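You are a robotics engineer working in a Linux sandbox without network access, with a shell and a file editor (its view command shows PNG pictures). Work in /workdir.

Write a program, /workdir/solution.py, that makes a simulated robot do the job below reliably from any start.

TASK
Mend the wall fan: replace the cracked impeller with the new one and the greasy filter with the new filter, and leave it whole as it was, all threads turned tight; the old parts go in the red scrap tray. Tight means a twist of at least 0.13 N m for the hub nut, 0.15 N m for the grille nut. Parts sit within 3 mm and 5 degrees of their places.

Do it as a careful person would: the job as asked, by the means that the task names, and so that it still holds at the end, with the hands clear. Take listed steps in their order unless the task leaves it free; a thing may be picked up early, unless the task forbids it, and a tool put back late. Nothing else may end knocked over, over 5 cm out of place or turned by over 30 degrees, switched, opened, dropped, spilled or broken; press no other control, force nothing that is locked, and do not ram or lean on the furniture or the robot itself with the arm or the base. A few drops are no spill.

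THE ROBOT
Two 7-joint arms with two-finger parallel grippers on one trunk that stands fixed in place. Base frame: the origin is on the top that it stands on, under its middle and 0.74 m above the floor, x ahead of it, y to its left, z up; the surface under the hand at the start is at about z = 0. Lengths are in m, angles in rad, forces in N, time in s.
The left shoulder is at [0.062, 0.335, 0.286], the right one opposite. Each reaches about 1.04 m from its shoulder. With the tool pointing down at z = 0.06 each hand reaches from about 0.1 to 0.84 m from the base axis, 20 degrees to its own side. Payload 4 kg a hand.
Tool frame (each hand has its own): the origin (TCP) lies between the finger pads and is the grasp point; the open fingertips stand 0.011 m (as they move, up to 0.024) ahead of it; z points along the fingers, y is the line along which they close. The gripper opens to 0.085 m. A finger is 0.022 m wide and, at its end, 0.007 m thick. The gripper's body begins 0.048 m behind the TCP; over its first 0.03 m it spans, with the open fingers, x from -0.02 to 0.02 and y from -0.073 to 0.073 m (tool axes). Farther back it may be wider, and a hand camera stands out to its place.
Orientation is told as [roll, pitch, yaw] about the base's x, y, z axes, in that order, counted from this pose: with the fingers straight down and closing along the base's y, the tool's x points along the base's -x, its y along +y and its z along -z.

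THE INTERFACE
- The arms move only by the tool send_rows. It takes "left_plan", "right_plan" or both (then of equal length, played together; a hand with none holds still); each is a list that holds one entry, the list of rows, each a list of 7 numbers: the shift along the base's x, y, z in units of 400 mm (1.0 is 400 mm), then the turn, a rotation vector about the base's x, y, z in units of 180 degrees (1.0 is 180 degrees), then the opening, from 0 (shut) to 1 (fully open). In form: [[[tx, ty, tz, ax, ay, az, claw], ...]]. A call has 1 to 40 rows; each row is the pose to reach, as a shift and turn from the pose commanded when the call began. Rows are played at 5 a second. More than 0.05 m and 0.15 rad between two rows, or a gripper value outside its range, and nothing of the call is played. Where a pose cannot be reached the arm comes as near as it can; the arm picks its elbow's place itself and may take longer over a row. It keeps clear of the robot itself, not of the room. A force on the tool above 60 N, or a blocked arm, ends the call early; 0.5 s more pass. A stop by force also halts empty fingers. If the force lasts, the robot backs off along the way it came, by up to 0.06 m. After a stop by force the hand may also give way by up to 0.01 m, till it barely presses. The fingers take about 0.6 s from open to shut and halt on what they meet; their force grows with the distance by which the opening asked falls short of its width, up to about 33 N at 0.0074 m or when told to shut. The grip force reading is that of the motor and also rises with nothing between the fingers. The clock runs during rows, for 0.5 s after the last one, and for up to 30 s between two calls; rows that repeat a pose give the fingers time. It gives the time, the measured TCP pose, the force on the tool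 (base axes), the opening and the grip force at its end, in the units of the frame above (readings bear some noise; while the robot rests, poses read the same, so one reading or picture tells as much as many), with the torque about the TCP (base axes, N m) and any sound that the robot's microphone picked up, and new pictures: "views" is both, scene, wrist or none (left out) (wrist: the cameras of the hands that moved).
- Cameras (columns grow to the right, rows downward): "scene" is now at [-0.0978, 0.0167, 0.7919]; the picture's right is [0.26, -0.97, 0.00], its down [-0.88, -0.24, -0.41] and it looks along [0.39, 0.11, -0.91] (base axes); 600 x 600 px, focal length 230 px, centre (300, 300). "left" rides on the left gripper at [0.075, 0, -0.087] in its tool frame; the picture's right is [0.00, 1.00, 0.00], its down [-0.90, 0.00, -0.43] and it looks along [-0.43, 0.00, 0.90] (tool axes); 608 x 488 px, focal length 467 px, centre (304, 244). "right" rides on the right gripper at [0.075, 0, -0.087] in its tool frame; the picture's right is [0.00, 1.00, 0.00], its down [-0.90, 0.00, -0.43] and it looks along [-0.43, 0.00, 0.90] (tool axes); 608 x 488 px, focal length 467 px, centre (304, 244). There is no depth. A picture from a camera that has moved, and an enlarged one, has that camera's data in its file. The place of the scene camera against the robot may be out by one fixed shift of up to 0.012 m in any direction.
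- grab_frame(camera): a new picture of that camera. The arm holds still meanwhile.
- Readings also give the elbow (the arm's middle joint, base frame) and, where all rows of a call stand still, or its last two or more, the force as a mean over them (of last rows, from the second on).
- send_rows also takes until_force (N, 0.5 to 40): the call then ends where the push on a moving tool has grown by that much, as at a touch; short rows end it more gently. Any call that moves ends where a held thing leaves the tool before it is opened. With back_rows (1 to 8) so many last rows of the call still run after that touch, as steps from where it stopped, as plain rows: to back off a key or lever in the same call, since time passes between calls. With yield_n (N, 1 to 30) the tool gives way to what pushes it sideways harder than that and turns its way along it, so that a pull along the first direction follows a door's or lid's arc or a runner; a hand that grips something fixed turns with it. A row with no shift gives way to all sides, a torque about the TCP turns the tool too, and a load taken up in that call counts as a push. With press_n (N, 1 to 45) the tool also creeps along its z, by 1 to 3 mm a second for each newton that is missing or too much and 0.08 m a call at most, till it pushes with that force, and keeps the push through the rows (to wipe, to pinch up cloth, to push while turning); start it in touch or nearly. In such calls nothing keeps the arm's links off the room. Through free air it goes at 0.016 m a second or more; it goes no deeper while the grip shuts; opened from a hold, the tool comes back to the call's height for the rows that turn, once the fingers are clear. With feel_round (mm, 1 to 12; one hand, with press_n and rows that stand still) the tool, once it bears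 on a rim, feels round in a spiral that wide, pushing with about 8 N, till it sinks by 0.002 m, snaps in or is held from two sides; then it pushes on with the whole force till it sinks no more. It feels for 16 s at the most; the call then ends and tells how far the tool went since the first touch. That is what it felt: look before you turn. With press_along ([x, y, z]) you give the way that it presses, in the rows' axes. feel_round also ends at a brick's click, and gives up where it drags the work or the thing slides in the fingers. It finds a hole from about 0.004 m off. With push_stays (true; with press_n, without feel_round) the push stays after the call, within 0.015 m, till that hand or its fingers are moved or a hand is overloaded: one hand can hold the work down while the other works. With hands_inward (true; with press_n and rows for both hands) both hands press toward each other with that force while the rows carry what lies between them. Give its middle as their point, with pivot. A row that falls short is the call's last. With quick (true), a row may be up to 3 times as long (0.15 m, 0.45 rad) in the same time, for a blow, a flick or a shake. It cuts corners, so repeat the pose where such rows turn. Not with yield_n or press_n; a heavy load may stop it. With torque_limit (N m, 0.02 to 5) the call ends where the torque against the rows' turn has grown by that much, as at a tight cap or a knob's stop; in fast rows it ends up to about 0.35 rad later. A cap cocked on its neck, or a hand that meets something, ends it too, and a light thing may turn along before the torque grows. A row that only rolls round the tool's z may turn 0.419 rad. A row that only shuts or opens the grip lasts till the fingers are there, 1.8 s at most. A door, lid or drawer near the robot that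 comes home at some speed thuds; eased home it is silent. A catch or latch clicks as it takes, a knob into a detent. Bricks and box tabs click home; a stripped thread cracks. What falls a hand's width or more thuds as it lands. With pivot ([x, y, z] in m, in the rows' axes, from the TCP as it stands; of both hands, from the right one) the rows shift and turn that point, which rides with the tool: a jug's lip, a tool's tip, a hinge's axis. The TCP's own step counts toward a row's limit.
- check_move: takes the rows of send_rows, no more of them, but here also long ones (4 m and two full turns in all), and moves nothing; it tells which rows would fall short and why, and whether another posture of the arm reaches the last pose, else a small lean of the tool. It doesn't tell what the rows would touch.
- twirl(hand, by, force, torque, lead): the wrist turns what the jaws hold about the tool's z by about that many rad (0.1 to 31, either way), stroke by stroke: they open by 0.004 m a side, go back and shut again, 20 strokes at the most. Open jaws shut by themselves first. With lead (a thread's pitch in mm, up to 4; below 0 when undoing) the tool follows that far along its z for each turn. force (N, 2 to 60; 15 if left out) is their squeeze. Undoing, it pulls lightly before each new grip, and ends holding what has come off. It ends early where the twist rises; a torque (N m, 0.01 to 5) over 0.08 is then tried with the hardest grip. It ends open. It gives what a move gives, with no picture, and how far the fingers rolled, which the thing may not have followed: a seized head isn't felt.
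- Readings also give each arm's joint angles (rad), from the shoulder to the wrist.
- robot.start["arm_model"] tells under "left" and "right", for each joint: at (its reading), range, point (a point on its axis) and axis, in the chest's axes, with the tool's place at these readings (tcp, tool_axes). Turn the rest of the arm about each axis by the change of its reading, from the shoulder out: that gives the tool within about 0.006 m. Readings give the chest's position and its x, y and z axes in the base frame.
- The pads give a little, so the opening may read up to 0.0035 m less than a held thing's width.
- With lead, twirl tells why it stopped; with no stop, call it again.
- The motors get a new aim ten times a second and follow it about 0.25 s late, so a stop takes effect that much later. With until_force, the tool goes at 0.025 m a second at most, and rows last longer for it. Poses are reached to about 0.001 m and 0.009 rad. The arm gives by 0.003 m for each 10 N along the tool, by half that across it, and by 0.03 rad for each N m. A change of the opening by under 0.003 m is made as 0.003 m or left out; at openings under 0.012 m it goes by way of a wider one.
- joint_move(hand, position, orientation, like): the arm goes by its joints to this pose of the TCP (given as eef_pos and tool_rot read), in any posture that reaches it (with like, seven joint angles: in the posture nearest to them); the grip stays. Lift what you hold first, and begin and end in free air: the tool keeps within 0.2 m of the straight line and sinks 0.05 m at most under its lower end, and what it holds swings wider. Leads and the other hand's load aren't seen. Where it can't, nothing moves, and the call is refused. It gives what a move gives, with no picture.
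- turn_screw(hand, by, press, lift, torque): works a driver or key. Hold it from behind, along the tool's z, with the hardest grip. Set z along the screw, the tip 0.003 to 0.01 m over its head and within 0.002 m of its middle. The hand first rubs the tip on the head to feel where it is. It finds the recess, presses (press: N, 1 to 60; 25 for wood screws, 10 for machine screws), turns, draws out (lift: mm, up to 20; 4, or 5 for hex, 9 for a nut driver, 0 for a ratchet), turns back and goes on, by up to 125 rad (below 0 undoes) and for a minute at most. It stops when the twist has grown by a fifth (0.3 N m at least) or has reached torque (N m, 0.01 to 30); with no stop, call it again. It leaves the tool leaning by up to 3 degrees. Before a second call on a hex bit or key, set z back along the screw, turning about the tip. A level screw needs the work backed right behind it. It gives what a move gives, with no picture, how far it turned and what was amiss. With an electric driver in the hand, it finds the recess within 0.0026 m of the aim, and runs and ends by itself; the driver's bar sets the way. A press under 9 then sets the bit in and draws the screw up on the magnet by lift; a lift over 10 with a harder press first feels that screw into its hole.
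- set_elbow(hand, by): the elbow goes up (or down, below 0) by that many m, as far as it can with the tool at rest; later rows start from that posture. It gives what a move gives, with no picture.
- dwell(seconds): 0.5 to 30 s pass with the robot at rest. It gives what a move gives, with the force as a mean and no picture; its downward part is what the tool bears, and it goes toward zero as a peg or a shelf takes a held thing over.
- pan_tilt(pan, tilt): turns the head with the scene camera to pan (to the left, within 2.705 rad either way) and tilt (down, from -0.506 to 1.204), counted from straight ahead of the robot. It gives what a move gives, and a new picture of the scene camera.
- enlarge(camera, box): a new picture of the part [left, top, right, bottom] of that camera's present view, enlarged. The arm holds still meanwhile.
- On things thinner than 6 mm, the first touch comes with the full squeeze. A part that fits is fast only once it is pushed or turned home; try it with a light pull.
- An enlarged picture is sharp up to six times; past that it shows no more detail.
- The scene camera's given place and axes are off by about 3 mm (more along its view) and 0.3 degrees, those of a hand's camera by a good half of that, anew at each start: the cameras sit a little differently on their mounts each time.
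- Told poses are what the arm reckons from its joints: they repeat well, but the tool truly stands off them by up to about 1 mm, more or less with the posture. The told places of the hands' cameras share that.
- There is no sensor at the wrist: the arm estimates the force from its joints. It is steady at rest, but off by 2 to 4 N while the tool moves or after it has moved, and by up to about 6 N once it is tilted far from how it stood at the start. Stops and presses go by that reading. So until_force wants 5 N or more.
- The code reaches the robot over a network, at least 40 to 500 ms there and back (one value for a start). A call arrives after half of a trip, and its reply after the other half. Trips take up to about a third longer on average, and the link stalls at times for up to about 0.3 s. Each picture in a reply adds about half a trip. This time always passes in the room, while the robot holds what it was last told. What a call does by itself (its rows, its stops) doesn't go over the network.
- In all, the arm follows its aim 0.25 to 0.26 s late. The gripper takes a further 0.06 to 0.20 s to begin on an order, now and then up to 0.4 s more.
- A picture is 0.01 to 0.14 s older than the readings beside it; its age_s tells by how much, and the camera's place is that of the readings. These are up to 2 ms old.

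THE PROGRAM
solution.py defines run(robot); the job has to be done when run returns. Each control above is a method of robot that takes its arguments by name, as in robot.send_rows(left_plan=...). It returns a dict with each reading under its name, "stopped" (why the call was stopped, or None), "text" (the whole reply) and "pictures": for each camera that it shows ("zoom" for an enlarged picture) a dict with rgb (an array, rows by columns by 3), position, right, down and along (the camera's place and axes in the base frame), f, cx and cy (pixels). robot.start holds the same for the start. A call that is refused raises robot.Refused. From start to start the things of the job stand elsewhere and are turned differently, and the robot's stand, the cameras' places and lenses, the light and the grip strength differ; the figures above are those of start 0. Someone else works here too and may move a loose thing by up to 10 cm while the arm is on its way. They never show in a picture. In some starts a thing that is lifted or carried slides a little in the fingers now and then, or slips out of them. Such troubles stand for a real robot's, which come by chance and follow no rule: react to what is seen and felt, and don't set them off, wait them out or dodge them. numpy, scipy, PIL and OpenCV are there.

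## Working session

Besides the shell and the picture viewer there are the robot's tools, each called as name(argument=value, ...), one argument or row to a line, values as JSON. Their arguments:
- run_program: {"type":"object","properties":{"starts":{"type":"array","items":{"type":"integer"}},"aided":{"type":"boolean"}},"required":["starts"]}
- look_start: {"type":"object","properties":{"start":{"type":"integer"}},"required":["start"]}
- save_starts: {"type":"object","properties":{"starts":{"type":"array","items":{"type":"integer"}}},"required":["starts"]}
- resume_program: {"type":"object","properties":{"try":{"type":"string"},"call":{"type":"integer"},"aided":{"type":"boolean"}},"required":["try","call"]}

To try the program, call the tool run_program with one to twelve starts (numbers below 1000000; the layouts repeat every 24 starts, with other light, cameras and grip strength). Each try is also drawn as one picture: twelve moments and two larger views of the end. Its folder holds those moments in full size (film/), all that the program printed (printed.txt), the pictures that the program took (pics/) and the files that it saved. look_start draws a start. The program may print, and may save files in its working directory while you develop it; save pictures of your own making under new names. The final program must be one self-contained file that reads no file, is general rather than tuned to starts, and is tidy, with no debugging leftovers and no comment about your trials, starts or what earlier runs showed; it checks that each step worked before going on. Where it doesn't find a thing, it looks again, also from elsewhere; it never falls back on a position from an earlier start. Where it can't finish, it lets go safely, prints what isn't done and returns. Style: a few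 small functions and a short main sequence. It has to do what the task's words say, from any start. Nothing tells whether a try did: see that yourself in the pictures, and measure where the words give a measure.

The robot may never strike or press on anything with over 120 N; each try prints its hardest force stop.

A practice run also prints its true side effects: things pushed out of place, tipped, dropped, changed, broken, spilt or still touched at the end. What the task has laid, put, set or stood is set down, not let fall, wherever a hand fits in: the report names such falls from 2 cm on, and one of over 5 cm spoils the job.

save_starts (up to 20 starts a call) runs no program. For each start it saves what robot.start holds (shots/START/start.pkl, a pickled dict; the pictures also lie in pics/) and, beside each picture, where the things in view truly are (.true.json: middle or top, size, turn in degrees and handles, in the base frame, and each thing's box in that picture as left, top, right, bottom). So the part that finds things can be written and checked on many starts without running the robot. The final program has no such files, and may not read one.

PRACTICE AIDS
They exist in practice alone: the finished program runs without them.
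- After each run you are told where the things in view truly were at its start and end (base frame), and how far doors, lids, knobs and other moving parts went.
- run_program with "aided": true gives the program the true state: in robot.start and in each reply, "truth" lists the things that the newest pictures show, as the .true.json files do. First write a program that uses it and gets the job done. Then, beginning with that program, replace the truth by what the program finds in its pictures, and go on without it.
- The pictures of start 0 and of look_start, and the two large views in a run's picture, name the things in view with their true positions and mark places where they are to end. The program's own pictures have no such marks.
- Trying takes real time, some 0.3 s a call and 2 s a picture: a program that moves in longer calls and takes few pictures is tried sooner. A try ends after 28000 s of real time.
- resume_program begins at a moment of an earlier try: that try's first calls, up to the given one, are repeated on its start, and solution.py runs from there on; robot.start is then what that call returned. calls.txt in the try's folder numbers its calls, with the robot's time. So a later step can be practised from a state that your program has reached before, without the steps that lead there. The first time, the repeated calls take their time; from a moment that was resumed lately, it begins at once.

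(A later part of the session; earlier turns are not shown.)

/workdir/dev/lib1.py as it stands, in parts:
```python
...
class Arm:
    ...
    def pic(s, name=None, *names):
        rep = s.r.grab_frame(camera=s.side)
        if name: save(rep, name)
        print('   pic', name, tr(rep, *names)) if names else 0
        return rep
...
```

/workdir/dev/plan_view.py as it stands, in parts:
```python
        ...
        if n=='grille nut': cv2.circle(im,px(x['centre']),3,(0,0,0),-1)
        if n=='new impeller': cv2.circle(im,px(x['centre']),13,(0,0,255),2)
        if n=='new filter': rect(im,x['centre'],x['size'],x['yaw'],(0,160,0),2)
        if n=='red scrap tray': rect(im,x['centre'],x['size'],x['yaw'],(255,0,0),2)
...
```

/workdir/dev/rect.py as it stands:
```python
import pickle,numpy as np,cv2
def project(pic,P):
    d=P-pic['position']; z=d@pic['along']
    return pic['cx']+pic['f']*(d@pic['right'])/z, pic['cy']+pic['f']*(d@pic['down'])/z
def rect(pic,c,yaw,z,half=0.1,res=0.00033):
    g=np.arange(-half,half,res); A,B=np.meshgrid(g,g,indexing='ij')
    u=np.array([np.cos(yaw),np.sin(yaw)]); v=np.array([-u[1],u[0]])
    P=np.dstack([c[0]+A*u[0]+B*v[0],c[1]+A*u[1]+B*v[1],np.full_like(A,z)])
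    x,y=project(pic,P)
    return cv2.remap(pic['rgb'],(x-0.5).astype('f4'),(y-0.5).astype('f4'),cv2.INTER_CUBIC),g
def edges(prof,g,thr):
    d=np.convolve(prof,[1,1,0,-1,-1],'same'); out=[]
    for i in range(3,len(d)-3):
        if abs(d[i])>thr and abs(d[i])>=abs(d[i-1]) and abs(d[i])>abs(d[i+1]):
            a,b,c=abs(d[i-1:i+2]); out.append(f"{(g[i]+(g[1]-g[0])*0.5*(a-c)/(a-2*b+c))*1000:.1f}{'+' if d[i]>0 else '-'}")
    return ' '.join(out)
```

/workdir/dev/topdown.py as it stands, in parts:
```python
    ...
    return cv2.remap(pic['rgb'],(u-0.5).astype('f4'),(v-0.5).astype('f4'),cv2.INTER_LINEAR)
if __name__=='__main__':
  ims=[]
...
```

View /tmp/a.png

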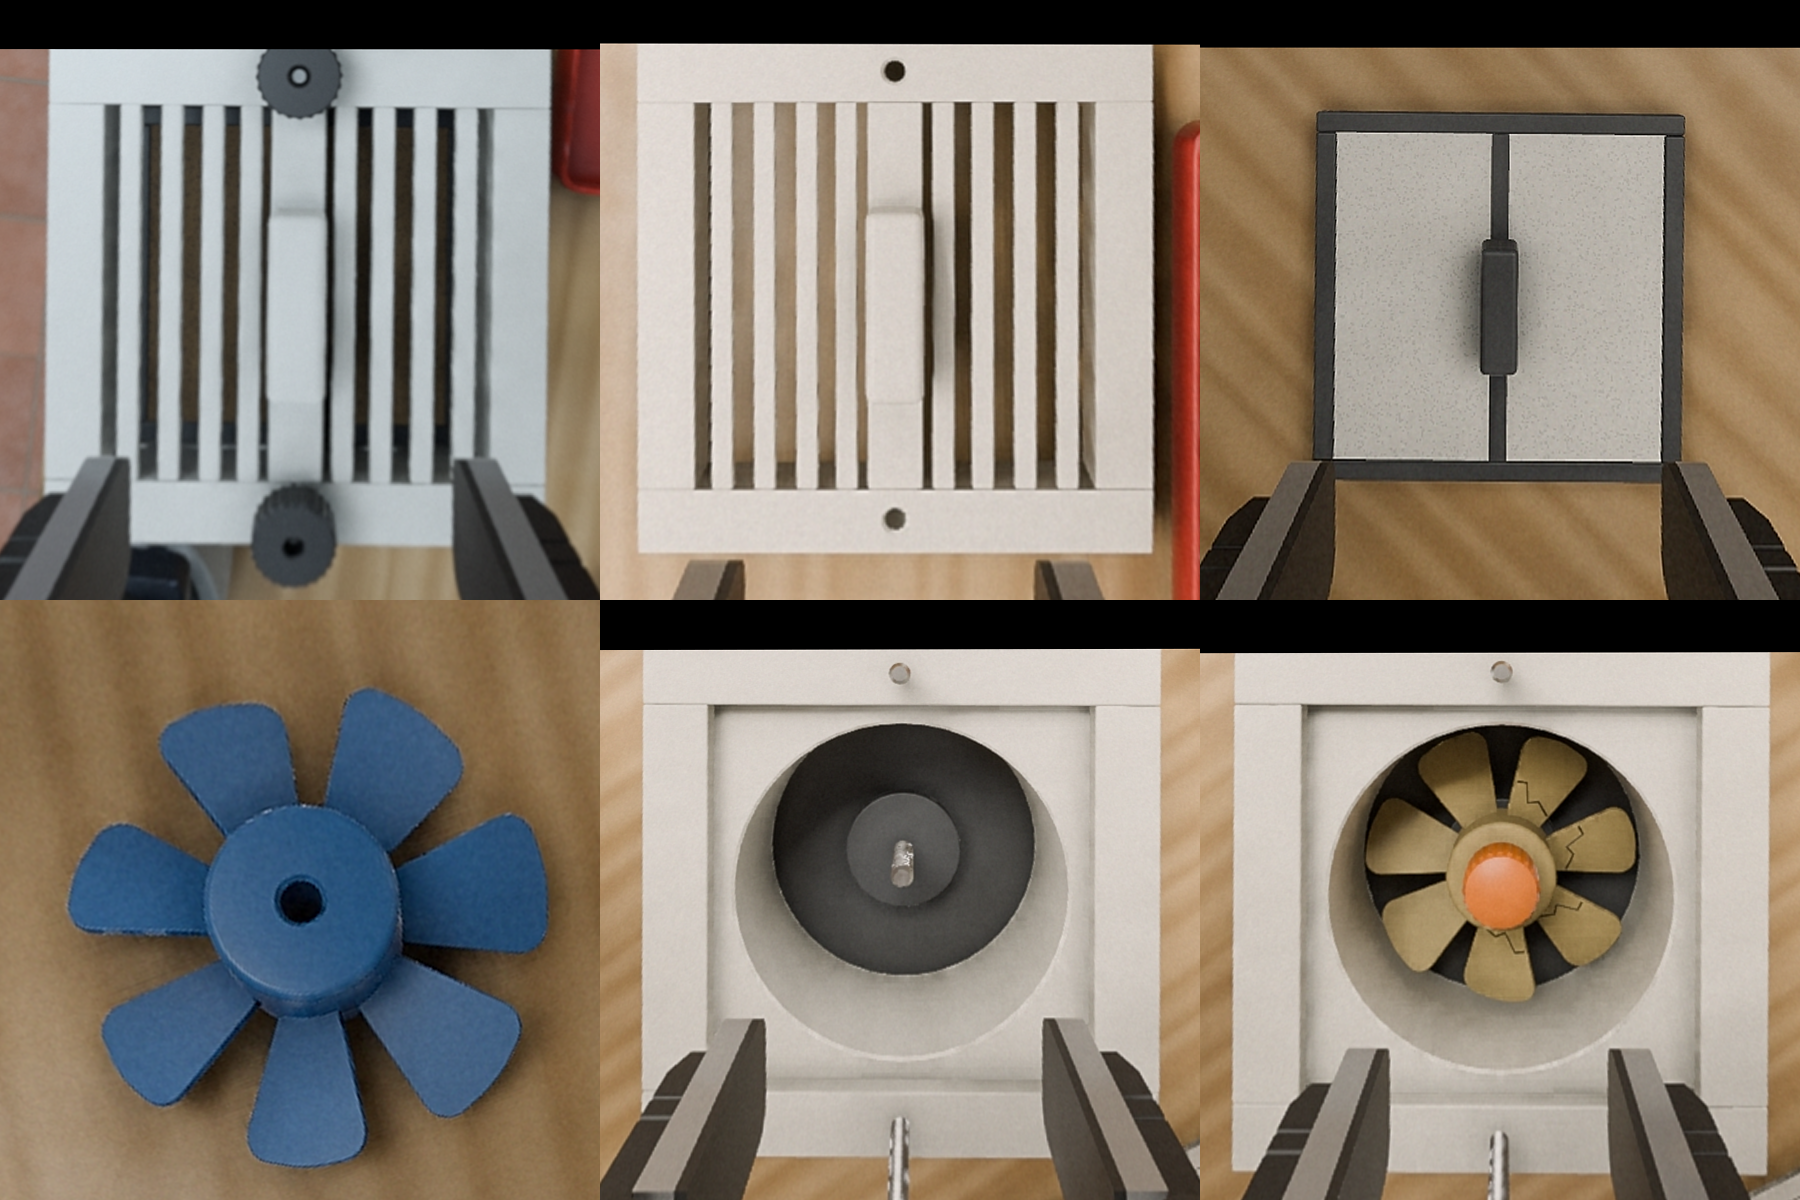

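```bash
cd /workdir; python - <<'EOF'
import sys; sys.path.insert(0,'dev')
from rect import *
import json
def col(pic,P):
    u,v=project(pic,np.array(P,float)); u,v=int(u),int(v)
    if not(3<u<597 and 3<v<597): return np.full(3,np.nan)
    return pic['rgb'][v-3:v+4,u-3:u+4].reshape(-1,3).mean(0)
def hs(c):
    return f"{(c[1]-c[2])/(c[0]-c[2]+1e-6):5.2f}/{(c[0]-c[2])/c[0]:4.2f}"
L=pickle.load(open('runs/017_start5/log.pkl','rb')); z=L[1]['pics']['zoom']; print(z['rgb'].shape,z['f'],z['cx'],z['cy'])
for s in range(24):
    d=pickle.load(open(f'shots/{s}/start.pkl','rb')); pic=d['pictures']['scene']
    t={x['name']:x for x in json.load(open(f'shots/{s}/pics/000_scene.true.json'))['things'] if 'centre' in x}
    turned=t['red scrap tray']['yaw']<-110
    f=t['fan housing']; a=np.radians(f['yaw']); w=np.array(f['centre'][:2])+0.075*np.array([-np.sin(a),np.cos(a)])
    u,v=project(pic,np.array([*w,0.099])); white=pic['rgb'][int(v),int(u)]
    if turned: pts=dict(w1=(-0.15,-0.1,0),w2=(0.3,-0.1,0),w3=(0.75,0.65,0),floor=(-0.25,0.3,0),wall=(0.6,-0.15,0))
    else: pts=dict(w1=(0.0,-0.12,0),w2=(0.55,-0.3,0),w3=(0.5,0.55,0),floor=(-0.2,0.3,0),wall=(0.72,-0.3,0))
    print(s,'T' if turned else 'S',white,' '.join(k+' '+hs(col(pic,p)) for k,p in pts.items()))
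EOF
```

```text
(600, 600, 3) 488.8 300.0 300.0
0 S [172 166 156] w1  0.54/0.44 w2  0.53/0.58 w3  0.54/0.57 floor  0.32/0.51 wall  0.53/0.26
1 S [207 201 191] w1  0.51/0.27 w2  0.54/0.52 w3  0.54/0.43 floor  0.36/0.30 wall  0.56/0.26
2 T [206 206 203] w1  0.71/-0.23 w2  0.57/0.38 w3  0.56/0.30 floor  0.29/0.32 wall  0.63/0.14
3 S [162 153 143] w1  0.50/0.42 w2  0.50/0.55 w3  0.50/0.52 floor  0.29/0.46 wall  0.51/0.24
4 S [158 170 171] w1  0.69/0.23 w2  0.62/0.48 w3  0.66/0.39 floor  0.32/0.18 wall  0.75/0.15
5 T [190 193 186] w1  0.61/-0.19 w2  0.59/0.48 w3  0.60/0.36 floor  0.38/0.32 wall  0.58/0.31
6 T [228 222 217] w1 -1.34/0.02 w2  0.53/0.09 w3  0.52/0.34 floor  0.30/0.29 wall  0.46/0.10
7 T [169 163 153] w1  0.54/0.43 w2  0.54/0.52 w3  0.55/0.46 floor  0.33/0.44 wall  0.53/0.33
8 S [205 202 198] w1  0.51/0.22 w2  0.55/0.42 w3  0.54/0.38 floor  0.29/0.28 wall  0.58/0.13
9 S [185 187 184] w1  0.59/0.23 w2  0.57/0.40 w3  0.58/0.39 floor  0.31/0.29 wall  0.65/0.12
10 T [211 213 211] w1  0.56/0.24 w2  0.56/0.37 w3  0.56/0.26 floor  0.30/0.21 wall  0.60/0.16
11 T [199 196 186] w1  0.57/0.27 w2  0.58/0.50 w3  0.59/0.30 floor  0.36/0.21 wall  0.57/0.34
12 T [140 136 132] w1  0.53/0.38 w2  0.55/0.51 w3  0.53/0.47 floor  0.28/0.44 wall  0.58/0.23
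13 T [182 177 169] w1  0.52/0.39 w2  0.52/0.48 w3  0.52/0.43 floor  0.29/0.43 wall  0.50/0.23
14 T [190 173 163] w1 -1.78/0.02 w2  0.47/0.41 w3  0.46/0.33 floor  0.27/0.32 wall  0.43/0.24
15 T [167 160 149] w1  0.68/-0.17 w2  0.55/0.50 w3  0.57/0.40 floor  0.35/0.30 wall  0.52/0.29
16 S [194 181 166] w1  0.55/0.34 w2  0.53/0.55 w3  0.54/0.49 floor  0.32/0.27 wall  0.56/0.22
17 S [174 172 175] w1  0.52/0.32 w2  0.53/0.44 w3  0.52/0.42 floor  0.25/0.41 wall  0.51/0.11
18 T [140 133 125] w1  0.72/-0.21 w2  0.49/0.53 w3  0.53/0.50 floor  0.32/0.34 wall  0.43/0.40
19 T [208 203 197] w1  0.52/0.30 w2  0.54/0.45 w3  0.54/0.32 floor  0.26/0.27 wall  0.53/0.14
20 S [158 140 123] w1  0.57/-0.83 w2  0.49/0.57 w3  0.49/0.52 floor  0.30/0.36 wall  0.45/0.28
21 S [183 189 200] w1  0.55/0.18 w2  0.56/0.35 w3  0.54/0.30 floor  0.21/0.30 wall  0.53/0.02
22 S [189 200 205] w1  0.65/0.24 w2  0.64/0.39 w3  0.64/0.34 floor  0.30/0.35 wall -0.00/-0.04
23 S [182 178 177] w1  0.51/0.25 w2  0.54/0.37 w3  0.53/0.39 floor  0.28/0.37 wall  0.54/0.10
```

```bash
mkdir -p /workdir/src; cd /workdir; cat > src/a_head.py <<'EOF'
"""Mend the wall fan: take it apart, scrap the old filter and impeller, fit the new ones, close it again.

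One arm does the work while the other is held up out of its way. Every part is found by fitting its outline to
the pictures, and every step is checked and, if need be, done again. Lengths are in m, angles in rad.
A part's pose is [x, y, z of its foot, yaw, pitch, roll]; a hand's pose is [x, y, z of its pinch, yaw, lean].
"""
from dataclasses import dataclass, field

import cv2
import numpy as np
from scipy import ndimage, optimize
from scipy.spatial.transform import Rotation

PI = np.pi


class Trouble(Exception):
    """A step did not go as it should."""


def wrap(angle, period=2 * PI):
    return (angle + period / 2) % period - period / 2


def turned(xy, angle):
    """The points xy turned by the angle about the vertical."""
    x, y = np.moveaxis(np.asarray(xy, float), -1, 0)
    return np.stack([x * np.cos(angle) - y * np.sin(angle), x * np.sin(angle) + y * np.cos(angle)], -1)


def placed(points, pose):
    """A part's own points in the base frame."""
    return Rotation.from_euler('ZYX', pose[3:6]).apply(points) + pose[:3]

EOF
cat > src/b_parts.py <<'EOF'

# ---------------------------------------------------------------- what the things look like

# Weights of red, green and blue under which a thing stands out from what lies beside it.
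LIGHT, PALE, BLUE, RED, OLIVE = np.array([[.33, .33, .33], [-.6, 0, 1], [-.7, 0, .7], [1, -1.3, 0], [-1.6, 3, -1.4]])


def edges(corners, colour, top, bottom=None, step=0.003):
    """Samples [x, y, top, bottom, outward normal, colour] along a line that has the thing on its left.

    Where its side faces the camera, the edge is seen at the height `bottom`, else at `top`.
    """
    corners, rows = np.asarray(corners, float), []
    tops = np.broadcast_to(top, len(corners))
    for a, b, za, zb in zip(corners, corners[1:], tops, tops[1:]):
        length = np.linalg.norm(b - a)
        count = int(np.ceil(length / step))
        for t in (np.arange(count) + 0.5) / count:
            z = za + (zb - za) * t
            rows.append([*(a + (b - a) * t), z, z if bottom is None else bottom, *turned((b - a) / length, -PI / 2), *colour])
    return np.array(rows)


def box(half_x, half_y, y=0.0):
    return np.array([(1, -1), (1, 1), (-1, 1), (-1, -1), (1, -1)]) * (half_x, half_y) + (0, y)


def ring(radius, x=0.0):
    return turned([radius * 1.003, 0], np.linspace(0, 2 * PI, 33)) + (x, 0)


def grille_outline(foot):
    top = foot + 0.020
    slots = [edges(box(0.064, (b - a) / 2, side * (a + b) / 2), -LIGHT, top, step=0.008)
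             for a, b in ((.0195, .0255), (.0325, .0395), (.0465, .0535), (.0605, .066)) for side in (-1, 1)]
    ends = [edges([(side * 0.064, side * (y - 0.002)), (side * 0.064, side * (y + 0.002))], -LIGHT, top, step=0.001)
            for y in (-.05, -.036, -.0225, .0225, .036, .05) for side in (-1, 1)]
    return np.vstack([edges(box(0.085, 0.085), PALE, top, foot and 0, 0.005), *slots, *ends])


def filter_outline(pad):
    return np.vstack([edges(box(0.062, 0.062), -LIGHT, 0.006, 0, 0.006),
                      *[edges(box(0.055, 0.026, y), pad, 0.006, step=0.005) for y in (-0.029, 0.029)]])


def impeller_outline(colour):
    blade = np.array([(.022, -.0055), (.046, -.013), (.050, -.010), (.052, 0), (.050, .010), (.046, .013), (.022, .0055)])
    return np.vstack([edges(ring(0.0043), -LIGHT, 0.024),
                      *[edges(turned(blade, k * 2 * PI / 7), colour, 0.012, step=0.005) for k in range(7)]])


def leaflet_outline():
    corners = [(0.0965, 0.21), (-0.0965, 0.21), (-0.0965, -0.21), (0.0965, -0.21)]
    return edges(corners, PALE, [0.265, 0, 0, 0.265], step=0.008)

EOF
cat > src/c_see.py <<'EOF'

# ---------------------------------------------------------------- seeing

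class View:
    """A picture and its camera; `mount` corrects the camera's told place and axes, in the camera's own axes."""

    def __init__(self, picture, mount=np.zeros(6)):
        image = cv2.GaussianBlur(picture['rgb'].astype(np.float32), (0, 0), 0.7)
        self.image = image / np.percentile(image.mean(2), 75)
        self.clear = np.pad(np.ones(np.array(image.shape[:2]) - 4, np.uint8), 2)
        self.told = np.array(picture['position']), np.array([picture[k] for k in ('right', 'down', 'along')]).T
        self.focal, self.centre = picture['f'], np.array([picture['cx'], picture['cy']]) - 0.5
        self.remount(mount)

    def remount(self, mount):
        self.eye = self.told[0] + self.told[1] @ mount[:3]
        self.axes = self.told[1] @ Rotation.from_rotvec(mount[3:]).as_matrix()

    def project(self, points):
        seen = (points - self.eye) @ self.axes
        return self.centre + self.focal * seen[..., :2] / np.maximum(seen[..., 2:], 1e-3)

    def sample(self, pixels):
        """The colours at these pixels, and whether each shows the scene."""
        pixels = np.clip(pixels, -9, 9999).astype(np.float32)
        return cv2.remap(self.image, pixels, None, cv2.INTER_LINEAR), cv2.remap(self.clear, pixels, None, cv2.INTER_NEAREST) > 0

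    def hide(self, points):
        cv2.fillConvexPoly(self.clear, cv2.convexHull(self.project(points).round().astype(np.int32)), 0)

    def pixel_size(self, point):
        return np.linalg.norm(point - self.eye) / self.focal

    def slopes(self, corner, count, cell, z, colour):
        """A map of the level z, seen from above, of how this colour falls along x and y; long vectors are sharp edges."""
        grid = np.stack(np.meshgrid(*[c + cell * np.arange(count) for c in corner], [z], indexing='ij'), -1)[:, :, 0]
        image, clear = self.sample(self.project(grid))
        fall = -np.dstack(np.gradient(cv2.GaussianBlur(image @ np.float32(colour), (0, 0), 1.0)))
        return fall / (np.linalg.norm(fall, axis=2, keepdims=True) + 0.025) * cv2.erode(np.uint8(clear), np.ones((7, 7)))[..., None]


def seen_points(outline, pose, view):
    """The outline's own points, each at the height at which this view shows it."""
    eye = turned(view.eye[:2] - pose[:2], -pose[3])
    facing = ((eye - outline[:, :2]) * outline[:, 4:6]).sum(1) > 0
    return np.c_[outline[:, :2], np.where(facing, outline[:, 3], outline[:, 2])]


def match(view, outline, pose, span):
    """Look across each edge sample for the picture's edge: own points, pixels found, normals, found, in view."""
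    own = seen_points(outline, pose, view)
    pixels = view.project(placed(own, pose))
    along = view.project(placed(own + 0.001 * np.c_[turned(outline[:, 4:6], PI / 2), np.zeros(len(own))], pose)) - pixels
    normals = turned(along, PI / 2) / np.maximum(np.linalg.norm(along, axis=1, keepdims=True), 1e-9)
    offsets = np.arange(-np.ceil(span) - 1, np.ceil(span) + 1.1, 0.5)
    colours, clear = view.sample(pixels[:, None] + offsets[:, None] * normals[:, None])
    profile = np.einsum('nkc,nc->nk', colours, outline[:, 6:9])
    fall, rows = profile[:, :-2] - profile[:, 2:], np.arange(len(own))
    best = fall[:, 1:-1].argmax(1) + 1
    before, peak, after = fall[rows, best - 1], fall[rows, best], fall[rows, best + 1]
    shift = offsets[best + 1] + 0.25 * (before - after) / np.minimum(before - 2 * peak + after, -1e-9)
    found = clear.all(1) & (peak > 0.02) & (peak >= before) & (peak >= after)
    return own, pixels + shift[:, None] * normals, normals, found, clear.all(1)


def misses(view, matched, pose):
    own, pixels, normals, found, _ = matched
    return ((view.project(placed(own, pose)) - pixels) * normals).sum(1)[found]


def fit(view, outline, pose, play, slack=0.003):
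    """Refine a pose, each number within about its play; give it with the share of the outline that agrees."""
    start, pose, play = np.array(pose, float), np.array(pose, float), np.array(play)
    for span in np.maximum(slack / view.pixel_size(pose[:3]) * np.array([1, 0.5, 0.25]), 2):
        matched = match(view, outline, pose, span)
        if matched[3].sum() < 10:
            return pose, 0.0
        def errors(x):
            return np.r_[misses(view, matched, start + x * play), x]
        x = (pose - start) / np.maximum(play, 1e-9)
        pose = start + play * optimize.least_squares(errors, x, loss='cauchy', f_scale=span / 3, max_nfev=15).x
    matched = match(view, outline, pose, 3)
    agree = (abs(misses(view, matched, pose)) < max(1.2, 0.0006 / view.pixel_size(pose[:3]))).sum()
    return pose, agree / max(matched[4].sum(), 0.5 * len(outline))


def search(view, outline, near, radius, yaws, count=4):
    """The poses within the radius of `near` at which the outline best covers the picture's edges."""
    level = near[2] + np.median(outline[:, 2])
    cell = max(view.pixel_size(near[:3]), 0.001, radius / 300)
    pad = int(1.25 * np.linalg.norm(outline[:, :2], axis=1).max() / cell) + 2
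    size = 2 * (int(radius / cell) + pad) + 1
    corner = near[:2] - cell * (size // 2)
    colours, group = np.unique(outline[:, 6:9], axis=0, return_inverse=True)
    maps = [view.slopes(corner, size, cell, level, colour).astype(np.float32) for colour in colours]
    best = np.full((size - 2 * pad,) * 2, -np.inf)
    best_yaw = np.zeros_like(best)
    for yaw in yaws:
        pose = np.r_[near[:3], yaw, 0, 0]
        rays = placed(seen_points(outline, pose, view), pose) - view.eye
        cells = np.round(((view.eye + rays * (level - view.eye[2]) / rays[:, 2:])[:, :2] - near[:2]) / cell).astype(int) + pad
        score = 0
        for k, slopes in enumerate(maps):
            use = (group.ravel() == k) & ((cells >= 0) & (cells <= 2 * pad)).all(1)
            stencil = np.zeros((2 * pad + 1, 2 * pad + 1, 2), np.float32)
            np.add.at(stencil, tuple(cells[use].T), turned(outline[use, 4:6], yaw))
            score = score + cv2.matchTemplate(slopes, stencil, cv2.TM_CCORR)
        best_yaw[score > best] = yaw
        best = np.maximum(best, score)
    peaks = np.argwhere((best == ndimage.maximum_filter(best, int(0.03 / cell) | 1)) & (best > 0.05 * len(outline)))
    peaks = peaks[np.argsort(-best[tuple(peaks.T)])[:count]]
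    return [np.r_[corner + cell * (peak + pad), near[2], best_yaw[tuple(peak)], 0, 0] for peak in peaks]

EOF
cat > dev/t_scene.py <<'EOF'
import sys,pickle,json,time
exec(''.join(open(f'/workdir/src/{n}.py').read() for n in ('a_head','b_parts','c_see')))
FLAT=[0.01,0.01,0.003,0.1,0,0]
M={'fan housing':(grille_outline(0.079),np.arange(0,PI,0.07)),'new filter':(filter_outline(LIGHT),np.arange(0,PI,0.08)),
   'new impeller':(impeller_outline(BLUE),np.arange(0,2*PI/7,0.1)),'red scrap tray':(edges(box(0.14,0.08),RED,0.025,0,0.006),np.arange(0,PI,0.06))}
for s in map(int,sys.argv[1:]):
    L=pickle.load(open(f'runs/017_start{s}/log.pkl','rb'))
    tr={t['name']:t for t in L[0]['truth'] if 'centre' in t}
    for key,pic in (('scene',L[0]['pics']['scene']),('zoom',L[1]['pics']['zoom'])):
        v=View(pic); out=[]
        for n,(o,yaws) in M.items():
            t0=time.time()
            c=[fit(v,o,p,FLAT,0.005) for p in search(v,o,np.array([0.25,0.15,0]),0.6,yaws)]
            c.sort(key=lambda r:-r[1]); p,q=c[0]
            out.append(f"{n[-6:]} {np.round((p[:2]-tr[n]['centre'][:2])*1000).astype(int)} {np.degrees(wrap(p[3]-np.radians(tr[n]['yaw']),PI if 'imp' not in n else 2*PI/7)):.0f} q{q:.2f}/{c[1][1] if len(c)>1 else 0:.2f} {time.time()-t0:.1f}s")
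        print(s,key,' | '.join(out))
EOF
python dev/t_scene.py 0 5 6 8 22
```

```text
Traceback (most recent call last):
  File "/workdir/dev/t_scene.py", line 15, in <module>
    out.append(f"{n[-6:]} {np.round((p[:2]-tr[n]['centre'][:2])*1000).astype(int)} {np.degrees(wrap(p[3]-np.radians(tr[n]['yaw']),PI if 'imp' not in n else 2*PI/7)):.0f} q{q:.2f}/{c[1][1] if len(c)>1 else 0:.2f} {time.time()-t0:.1f}s")
                                           ~~^^^
KeyError: 'red scrap tray'
```

```bash
cd /workdir; sed -i "s#tr={t\['name'\]:t for t in L\[0\]\['truth'\] if 'centre' in t}#tr={t['name']:t for t in json.load(open(f'shots/{s}/pics/000_scene.true.json'))['things'] if 'centre' in t}#" dev/t_scene.py; python dev/t_scene.py 0 5 6 8 22
```

```text
0 scene ousing [-4 -3] -0 q0.92/0.69 0.6s | filter [-9  1] -0 q0.95/0.69 1.0s | peller [-7 -2] -1 q1.00/0.41 0.2s | p tray [5 9] 0 q0.84/0.57 0.4s
0 zoom ousing [-3 -3] -0 q0.96/0.62 1.4s | filter [-5 -2] -0 q0.97/0.61 2.3s | peller [-7 -2] -0 q0.92/0.39 0.4s | p tray [3 6] 0 q0.82/0.56 0.9s
5 scene ousing [ 2 -4] -0 q0.97/0.61 0.7s | filter [ 0 -3] -0 q0.97/0.71 1.3s | peller [ 1 -4] -1 q1.00/0.30 0.2s | p tray [18  7] 0 q0.91/0.36 0.6s
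5 zoom ousing [ 2 -3] -0 q0.99/0.51 1.7s | filter [ 1 -4] -0 q0.93/0.62 3.0s | peller [ 0 -5] 0 q0.83/0.24 0.5s | p tray [12  3] 0 q0.93/0.76 1.2s
6 scene ousing [ 1 -7] 1 q0.95/0.56 0.9s | filter [ 1 -7] 1 q0.96/0.66 1.5s | peller [  1 -11] -0 q1.00/0.34 0.3s | p tray [12  2] 0 q0.93/0.44 0.6s
6 zoom ousing [ 1 -7] 1 q0.99/0.59 1.8s | filter [ 2 -8] 1 q0.94/0.58 3.1s | peller [  1 -12] -0 q0.74/0.23 0.5s | p tray [ 8 -1] 1 q0.93/0.37 1.2s
8 scene ousing [-2  8] 0 q0.97/0.66 0.9s | filter [-2  8] 0 q0.94/0.67 1.5s | peller [-4  8] -1 q0.99/0.40 0.3s | p tray [ 299 -630] -0 q0.55/0.54 0.6s
8 zoom ousing [-2  8] 0 q0.98/0.54 1.8s | filter [-2  8] 0 q0.90/0.58 3.1s | peller [-4  8] 0 q0.84/0.40 0.5s | p tray [ 290 -630] -0 q0.55/0.51 1.2s
22 scene ousing [ 2 -1] -1 q0.96/0.65 0.7s | filter [-3 -2] -1 q0.96/0.71 1.2s | peller [-1 -2] -1 q1.00/0.28 0.2s | p tray [11  3] -0 q0.90/0.47 0.5s
22 zoom ousing [ 2 -2] -1 q0.96/0.59 1.9s | filter [-2 -2] -1 q0.96/0.65 3.1s | peller [-1 -2] 0 q0.87/0.38 0.5s | p tray [10  2] -0 q0.83/0.43 1.2s
```

```bash
cd /workdir; cat > dev/t2.py <<'EOF'
import sys,pickle,json,time
exec(''.join(open(f'/workdir/src/{n}.py').read() for n in ('a_head','b_parts','c_see')))
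def draw(im,v,o,p,k=1,span=3):
    own,pix,n,found,vis=match(v,o,p,span); q=v.project(placed(own,p))
    good=found&(abs(((q-pix)*n).sum(1))<max(1.2,0.0006/v.pixel_size(p[:3])))
    for a,g,s in zip(q,good,vis): cv2.circle(im,tuple(((a+0.5)*k).astype(int)),1,(0,255,0) if g else (255,0,255) if s else (0,0,255),-1)
if __name__=='__main__':
  ims=[]
  for s in (8,5,22):
    L=pickle.load(open(f'runs/017_start{s}/log.pkl','rb'))
    tr={t['name']:t for t in json.load(open(f'shots/{s}/pics/000_scene.true.json'))['things'] if 'centre' in t}
    pic=L[1]['pics']['zoom']; v=View(pic); im=pic['rgb'].copy()
    for n,o,dy in (('red scrap tray',edges(box(0.14,0.08),RED,0.025,0,0.006),0),('leaflet',leaflet_outline(),PI/2)):
        p=np.r_[tr[n]['centre'][:2],0,np.radians(tr[n]['yaw'])+dy,0,0]; draw(im,v,o,p)
    ims.append(im)
  cv2.imwrite('/tmp/a.png',np.hstack(ims)[...,::-1])
EOF
python dev/t2.py
```

```text
(no output)
```

View /tmp/a.png

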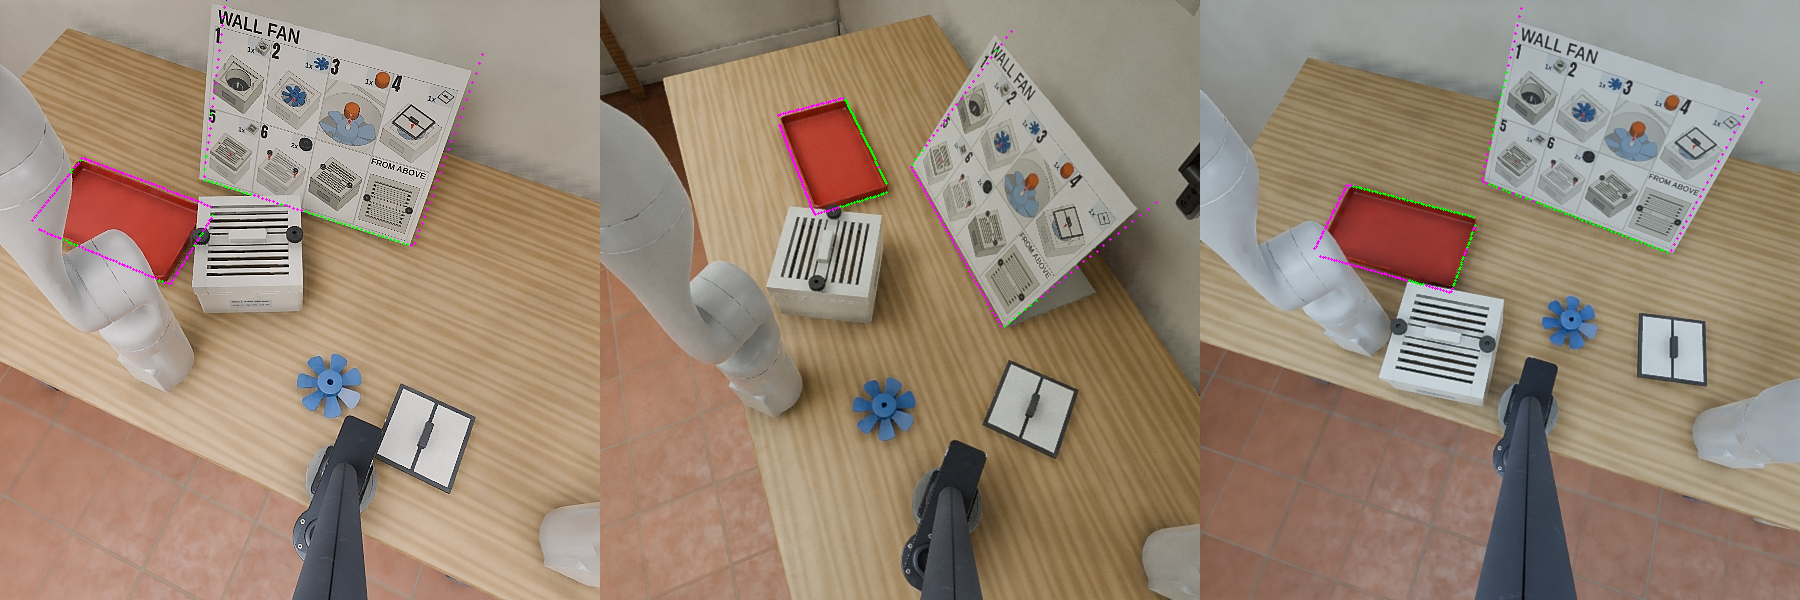

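```bash
cd /workdir; cat > dev/t3.py <<'EOF'
exec(open('/workdir/dev/t2.py').read().split("if __name__")[0])
S=(0,1,2,3,5,6,8,13,15,20,22)
D={s:pickle.load(open(f'runs/017_start{s}/log.pkl','rb')) for s in S}
TR={s:{t['name']:t for t in json.load(open(f'shots/{s}/pics/000_scene.true.json'))['things'] if 'centre' in t} for s in S}
for xt in (0.0,0.02,0.035,0.045,0.055,0.065):
    o=edges([(xt,0.21),(-0.0965,0.21),(-0.0965,-0.21),(xt,-0.21),(xt,0.21)],PALE,[0.265,0,0,0.265,0.265],step=0.008); r=[]
    for s in S:
        t=TR[s]['leaflet']; v=View(D[s][1]['pics']['zoom'])
        r.append(fit(v,o,np.r_[t['centre'][:2],0,np.radians(t['yaw'])+PI/2,0,0],[.01,.01,.003,.1,0,0],0.015)[1])
    print(xt,np.round(r,2))
# blades
views=[]
for s in S:
    for l in D[s][2:4]:
        t=[t for t in l['truth'] if t['name']=='new impeller']
        if t and l['side'] in l['pics'] and np.linalg.norm(np.array(t[0]['centre'][:2])-l['p'][:2])<0.01:
            v=View(l['pics'][l['side']]); v.clear[int(290):,:]=0 if l['tag']=='held' else v.clear[290:,:]
            views.append([v,np.r_[t[0]['centre'][:2],0,np.radians(t[0]['yaw']),0,0],l['pics'][l['side']]['rgb']])
B=np.array([(.023,-.0055),(.045,-.013),(.0495,-.010),(.052,0),(.0495,.010),(.045,.013),(.023,.0055)]); Z=np.full(7,0.012)
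def model(x):
    b=x[:14].reshape(7,2); z=x[14:21]
    return np.vstack([edges(ring(x[21]),-LIGHT,0.024),*[edges(turned(b,k*2*PI/7),BLUE,z,step=0.00499) for k in range(7)]])
x=np.r_[B.ravel(),Z,0.0043]
def verts(x):
    b=np.c_[x[:14].reshape(7,2),x[14:21]]; out=[np.c_[ring(x[21])[:-1]*0.5+ring(x[21])[1:]*0.5,np.full(32,0.024)]]
    for k in range(7):
        bb=np.c_[turned(b[:,:2],k*2*PI/7),b[:,2]]
        for i,n in enumerate(N): out.append(bb[i]+(bb[i+1]-bb[i])*((np.arange(n)+0.5)/n)[:,None])
    return np.vstack(out)
for it in range(6):
    o=model(x); N=[int(np.ceil(d/0.00499)) for d in np.linalg.norm(np.diff(x[:14].reshape(7,2),axis=0),axis=1)]
    M=[]; qs=[]
    for w in views:
        w[1],q=fit(w[0],o,w[1],[.003,.003,.003,0.01 if it<1 else .03,0,0]); qs.append(q); M.append(match(w[0],o,w[1],8 if it<3 else 3))
    x0=x.copy()
    def f(y):
        V=verts(x0+y*0.001); return np.concatenate([misses(w[0],(V,*m[1:]),w[1]) for w,m in zip(views,M)]+[y*2])
    x=x0+0.001*optimize.least_squares(f,np.zeros(22),loss='cauchy',f_scale=2 if it<3 else 1).x
    print(it,np.mean(qs).round(3))
print(np.round(np.c_[x[:14].reshape(7,2),x[14:21]],4).tolist(),x[21]); print([round(w[1][2]*1000,1) for w in views])
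ims=[]
for w in views[:4]:
    im=cv2.resize(w[2],None,fx=2,fy=2,interpolation=cv2.INTER_CUBIC); draw(im,w[0],model(x),w[1],2); ims.append(im[100:900,250:950])
cv2.imwrite('/tmp/a.png',np.hstack(ims[:2])[...,::-1])
EOF
python dev/t3.py
```

```text
0.0 [0.72 0.65 0.51 0.74 0.56 0.58 0.68 0.58 0.58 0.67 0.61]
0.02 [0.62 0.62 0.54 0.81 0.57 0.78 0.52 0.64 0.61 0.61 0.61]
0.035 [0.85 0.59 0.49 0.61 0.51 0.61 0.8  0.54 0.56 0.84 0.62]
0.045 [0.89 0.91 0.84 0.89 0.85 0.88 0.81 0.8  0.83 0.86 0.89]
0.055 [0.87 0.87 0.87 0.87 0.88 0.88 0.79 0.88 0.95 0.83 0.87]
0.065 [0.63 0.88 0.61 0.89 0.89 0.87 0.59 0.62 0.87 0.91 0.88]
0 0.385
1 0.854
2 0.877
3 0.877
4 0.876
5 0.877
[[0.0229, -0.0087, 0.0072], [0.0449, -0.0153, 0.0048], [0.0498, -0.0122, 0.0059], [0.0517, -0.0006, 0.0101], [0.0499, 0.0097, 0.0132], [0.0453, 0.0126, 0.0136], [0.0228, 0.0077, 0.0118]] 0.004256227016624303
[np.float64(2.3), np.float64(0.4), np.float64(5.3), np.float64(3.4), np.float64(3.6), np.float64(1.3), np.float64(4.3), np.float64(2.4), np.float64(0.4), np.float64(-1.6), np.float64(3.7), np.float64(2.1), np.float64(3.6), np.float64(1.5), np.float64(2.9), np.float64(1.3), np.float64(1.8), np.float64(0.3), np.float64(-0.2), np.float64(-2.4), np.float64(-1.3)]
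```

View /tmp/a.png

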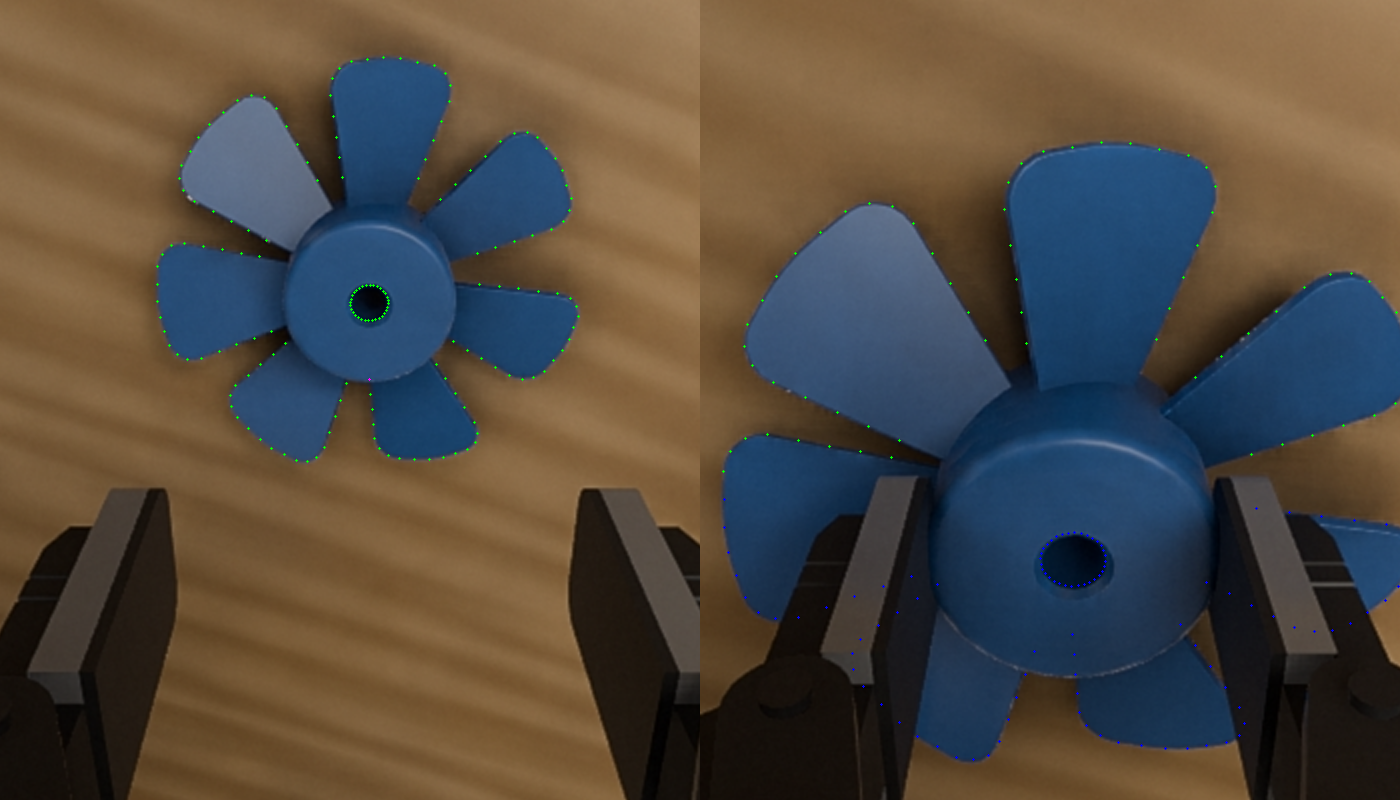

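```bash
cd /workdir; grep -h "twirl" dev/e*.py | cut -c1-220; ls runs/016_start11 runs/016_start11/pics | head -30 | tr '\n' ' '; echo; head -c 1500 runs/016_start11/calls.txt | tail -c 600; echo; grep -h -i "twirl\|come off\|twist" runs/0*/printed.txt | cut -c1-330 | head -12; df -h /workdir | tail -1; python -c "
import pickle;d=pickle.load(open('/workdir/shots/0/start.pkl','rb'));print(d['arm_model']['left']['point'][:2],d['chest position'])"
```

```text
    rep=B.take(robot.twirl(hand='right', by=14.0, force=15, torque=0.2, lead=1.25)); B.sync(); B.claw=B.width/0.085; print(short(rep,'right')); B.pic(None,*N)
    rep=B.take(robot.twirl(hand='right', by=3.0, force=15, torque=0.2, lead=1.25)); B.sync(); B.claw=B.width/0.085; print(short(rep,'right')); B.pic(None,*N)
    rep=B.take(robot.twirl(hand='right', by=2.0, force=15, torque=1.0, lead=1.25)); B.sync(); B.claw=B.width/0.085; print(short(rep,'right')); B.pic(None,'hub nut','fan housing')
        rep=A.take(robot.twirl(hand='left', by=14.0 if tq<1 else 2, force=15, torque=tq, lead=1.0)); print(short(rep,'left')); A.pic(None,*N)
        rep = A.take(robot.twirl(hand='right', by=-12.0, force=20, lead=-1.0)); print(short(rep,'right'))
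        rep = A.take(robot.twirl(hand='right', by=-31.0, force=20, lead=-1.0)); print(short(rep,'right'), time.time()-t0)
runs/016_start11: calls.txt film film.png ga.pkl gr.pkl nf.pkl pics printed.txt solution.py  runs/016_start11/pics: 315_right.json 315_right.png 317_right.json 317_right.png 320_right.json 320_right.png 323_right.json 323_right.png 327_right.json 327_right.png 329_right.json 329_right.png 332_right.json 332_right.png 334_right.json 334_right.png 337_left.json 337_left.png 
5 133.1 s send_rows
46 137.5 s send_rows
47 142.1 s send_rows
48 146.5 s send_rows
49 151.2 s send_rows
50 155.5 s send_rows
51 160.2 s send_rows
52 164.9 s send_rows
53 169.8 s send_rows
54 174.3 s send_rows
55 179.2 s send_rows
56 183.5 s send_rows
57 188.3 s send_rows
58 192.7 s send_rows
59 197.3 s send_rows
60 201.9 s send_rows
61 207.2 s send_rows
62 211.6 s send_rows
63 213.5 s send_rows
64 214.8 s send_rows
65 217.2 s send_rows
66 219.1 s send_rows
67 221.4 s send_rows
68 223.1 s send_rows
69 223.7 s grab_frame
70 225.6 s send_rows
71 227.8 s send_rows
72 228.3 s grab_frame
73 230.2 s 
clock: 235.1 | right_eef_pos: [0.1407, 0.0953, 0.1381] | right_tool_rot: [0.005, -0.012, 1.948] | right_wrist_force: [0.9, 0.1, -3.2] | right_torque: [0.13, 0.06, 0.07] | right_width: 0.0269 | right_grip_force: 32.7 | right_joint angles: [0.651, 0.89, -1.276, 1.791, 0.92, 1.192, 2.878] | right_elbow: [0.3231, -0.142, 0.555] | fi
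clock: 619.0 | eef_pos: [0.3144, 0.2817, 0.0802] | tool_rot: [-0.003, 0.005, -2.911] | wrist_force: [1.5, -0.5, 1.2] | mean force: [1.49, -0.45, 1.26] | torque: [0.0, 0.25, -0.02] | width: 0.0388 | grip_force: 0.0 | joint angles: [1.141, 1.052, -0.093, 0.862, 0.089, 1.223, -0.988] | elbow: [0.217, -0.0001, 0.4949] | fingers roll
clock: 631.4 | eef_pos: [0.3148, 0.2817, 0.0802] | tool_rot: [-0.002, 0.007, -2.97] | wrist_force: [1.1, 1.0, 1.2] | mean force: [1.08, 0.96, 1.14] | torque: [-0.14, 0.16, -0.01] | width: 0.0388 | grip_force: 0.1 | joint angles: [1.148, 1.054, -0.077, 0.86, 0.075, 1.225, -1.042] | elbow: [0.2151, 0.001, 0.4938] | fingers rolled:
clock: 843.0 | eef_pos: [0.3041, 0.356, 0.1262] | tool_rot: [-0.002, -0.003, -2.979] | wrist_force: [-0.2, -1.6, -1.1] | mean force: [-0.23, -1.55, -1.06] | torque: [0.28, 0.01, 0.07] | width: 0.0396 | grip_force: 0.0 | joint angles: [0.105, 0.178, 0.246, 2.395, -0.077, 0.578, 0.04] | elbow: [0.1361, 0.328, 0.7] | fingers rolled
clock: 876.3 | eef_pos: [0.3053, 0.3583, 0.1281] | tool_rot: [0.004, -0.005, 1.59] | wrist_force: [-0.2, -1.5, -0.8] | mean force: [-0.19, -1.47, -0.72] | torque: [0.2, -0.16, -0.08] | width: 0.0404 | grip_force: 0.0 | joint angles: [-1.031, 0.41, -1.162, 2.354, 0.6, 0.714, 0.976] | elbow: [0.135, 0.4741, 0.674] | fingers rolled
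/dev/vda        252G  1.8G   80G   3% /
[[0.06, 0.33, -0.1283], [0.062, 0.335, 0.0]] [0.0001, 0.0003, 0.2859]
```

```bash
cd /workdir; grep -h "fingers rolled" runs/0*/printed.txt | sed 's/.*fingers rolled/fingers rolled/' | cut -c1-330; grep -h "fingers rolled" runs/0*/printed.txt | cut -c1-14 | tr '\n' ' '; grep -n "heard\|left the tool" runs/017_start20/printed.txt | cut -c1-300; cat runs/016_start11/pics/315_right.json
```

```text
fingers rolled: -12.008 | strokes: 6
fingers rolled: -12.008 | strokes: 5
fingers rolled: -12.008 | strokes: 6
fingers rolled: -2.094 | strokes: 2 | stopped: it has come off its thread and is still held 15.306452751159668
fingers rolled: 10.228 | strokes: 5 | stopped: the twist at the wrist rose to the torque asked for
fingers rolled: 0.017 | strokes: 2 | stopped: the twist at the wrist rose to the torque asked for
fingers rolled: 2.007 | strokes: 2
fingers rolled: 6.074 | strokes: 4 | stopped: the twist at the wrist rose to the torque asked for
fingers rolled: 4.765 | strokes: 4 | stopped: the twist at the wrist rose to the torque asked for
fingers rolled: 2.007 | strokes: 2
clock: 86.5 |  clock: 155.4 | clock: 226.2 | clock: 235.1 | clock: 619.0 | clock: 631.4 | clock: 671.3 | clock: 843.0 | clock: 876.3 | clock: 885.4 | 17:l 34.0 [ 0.0519 -0.1269  0.1692] -2.19 e [-0.1  0.1 -0.8] f [ 1.9 -1.6 -1.2] tz 0.03 w 0.0 heard: thud | stopped in row 2 (left hand): the held thing left the tool; the commanded pose is now the measured one
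{"position": [0.2958, 0.3553, 0.1673], "right": [0.9639, 0.266, -0.0033], "down": [0.2416, -0.87, 0.4298], "along": [0.1114, -0.4151, -0.9029], "f": 467.0, "cx": 304.0, "cy": 244.0, "age_s": 0.05}
```

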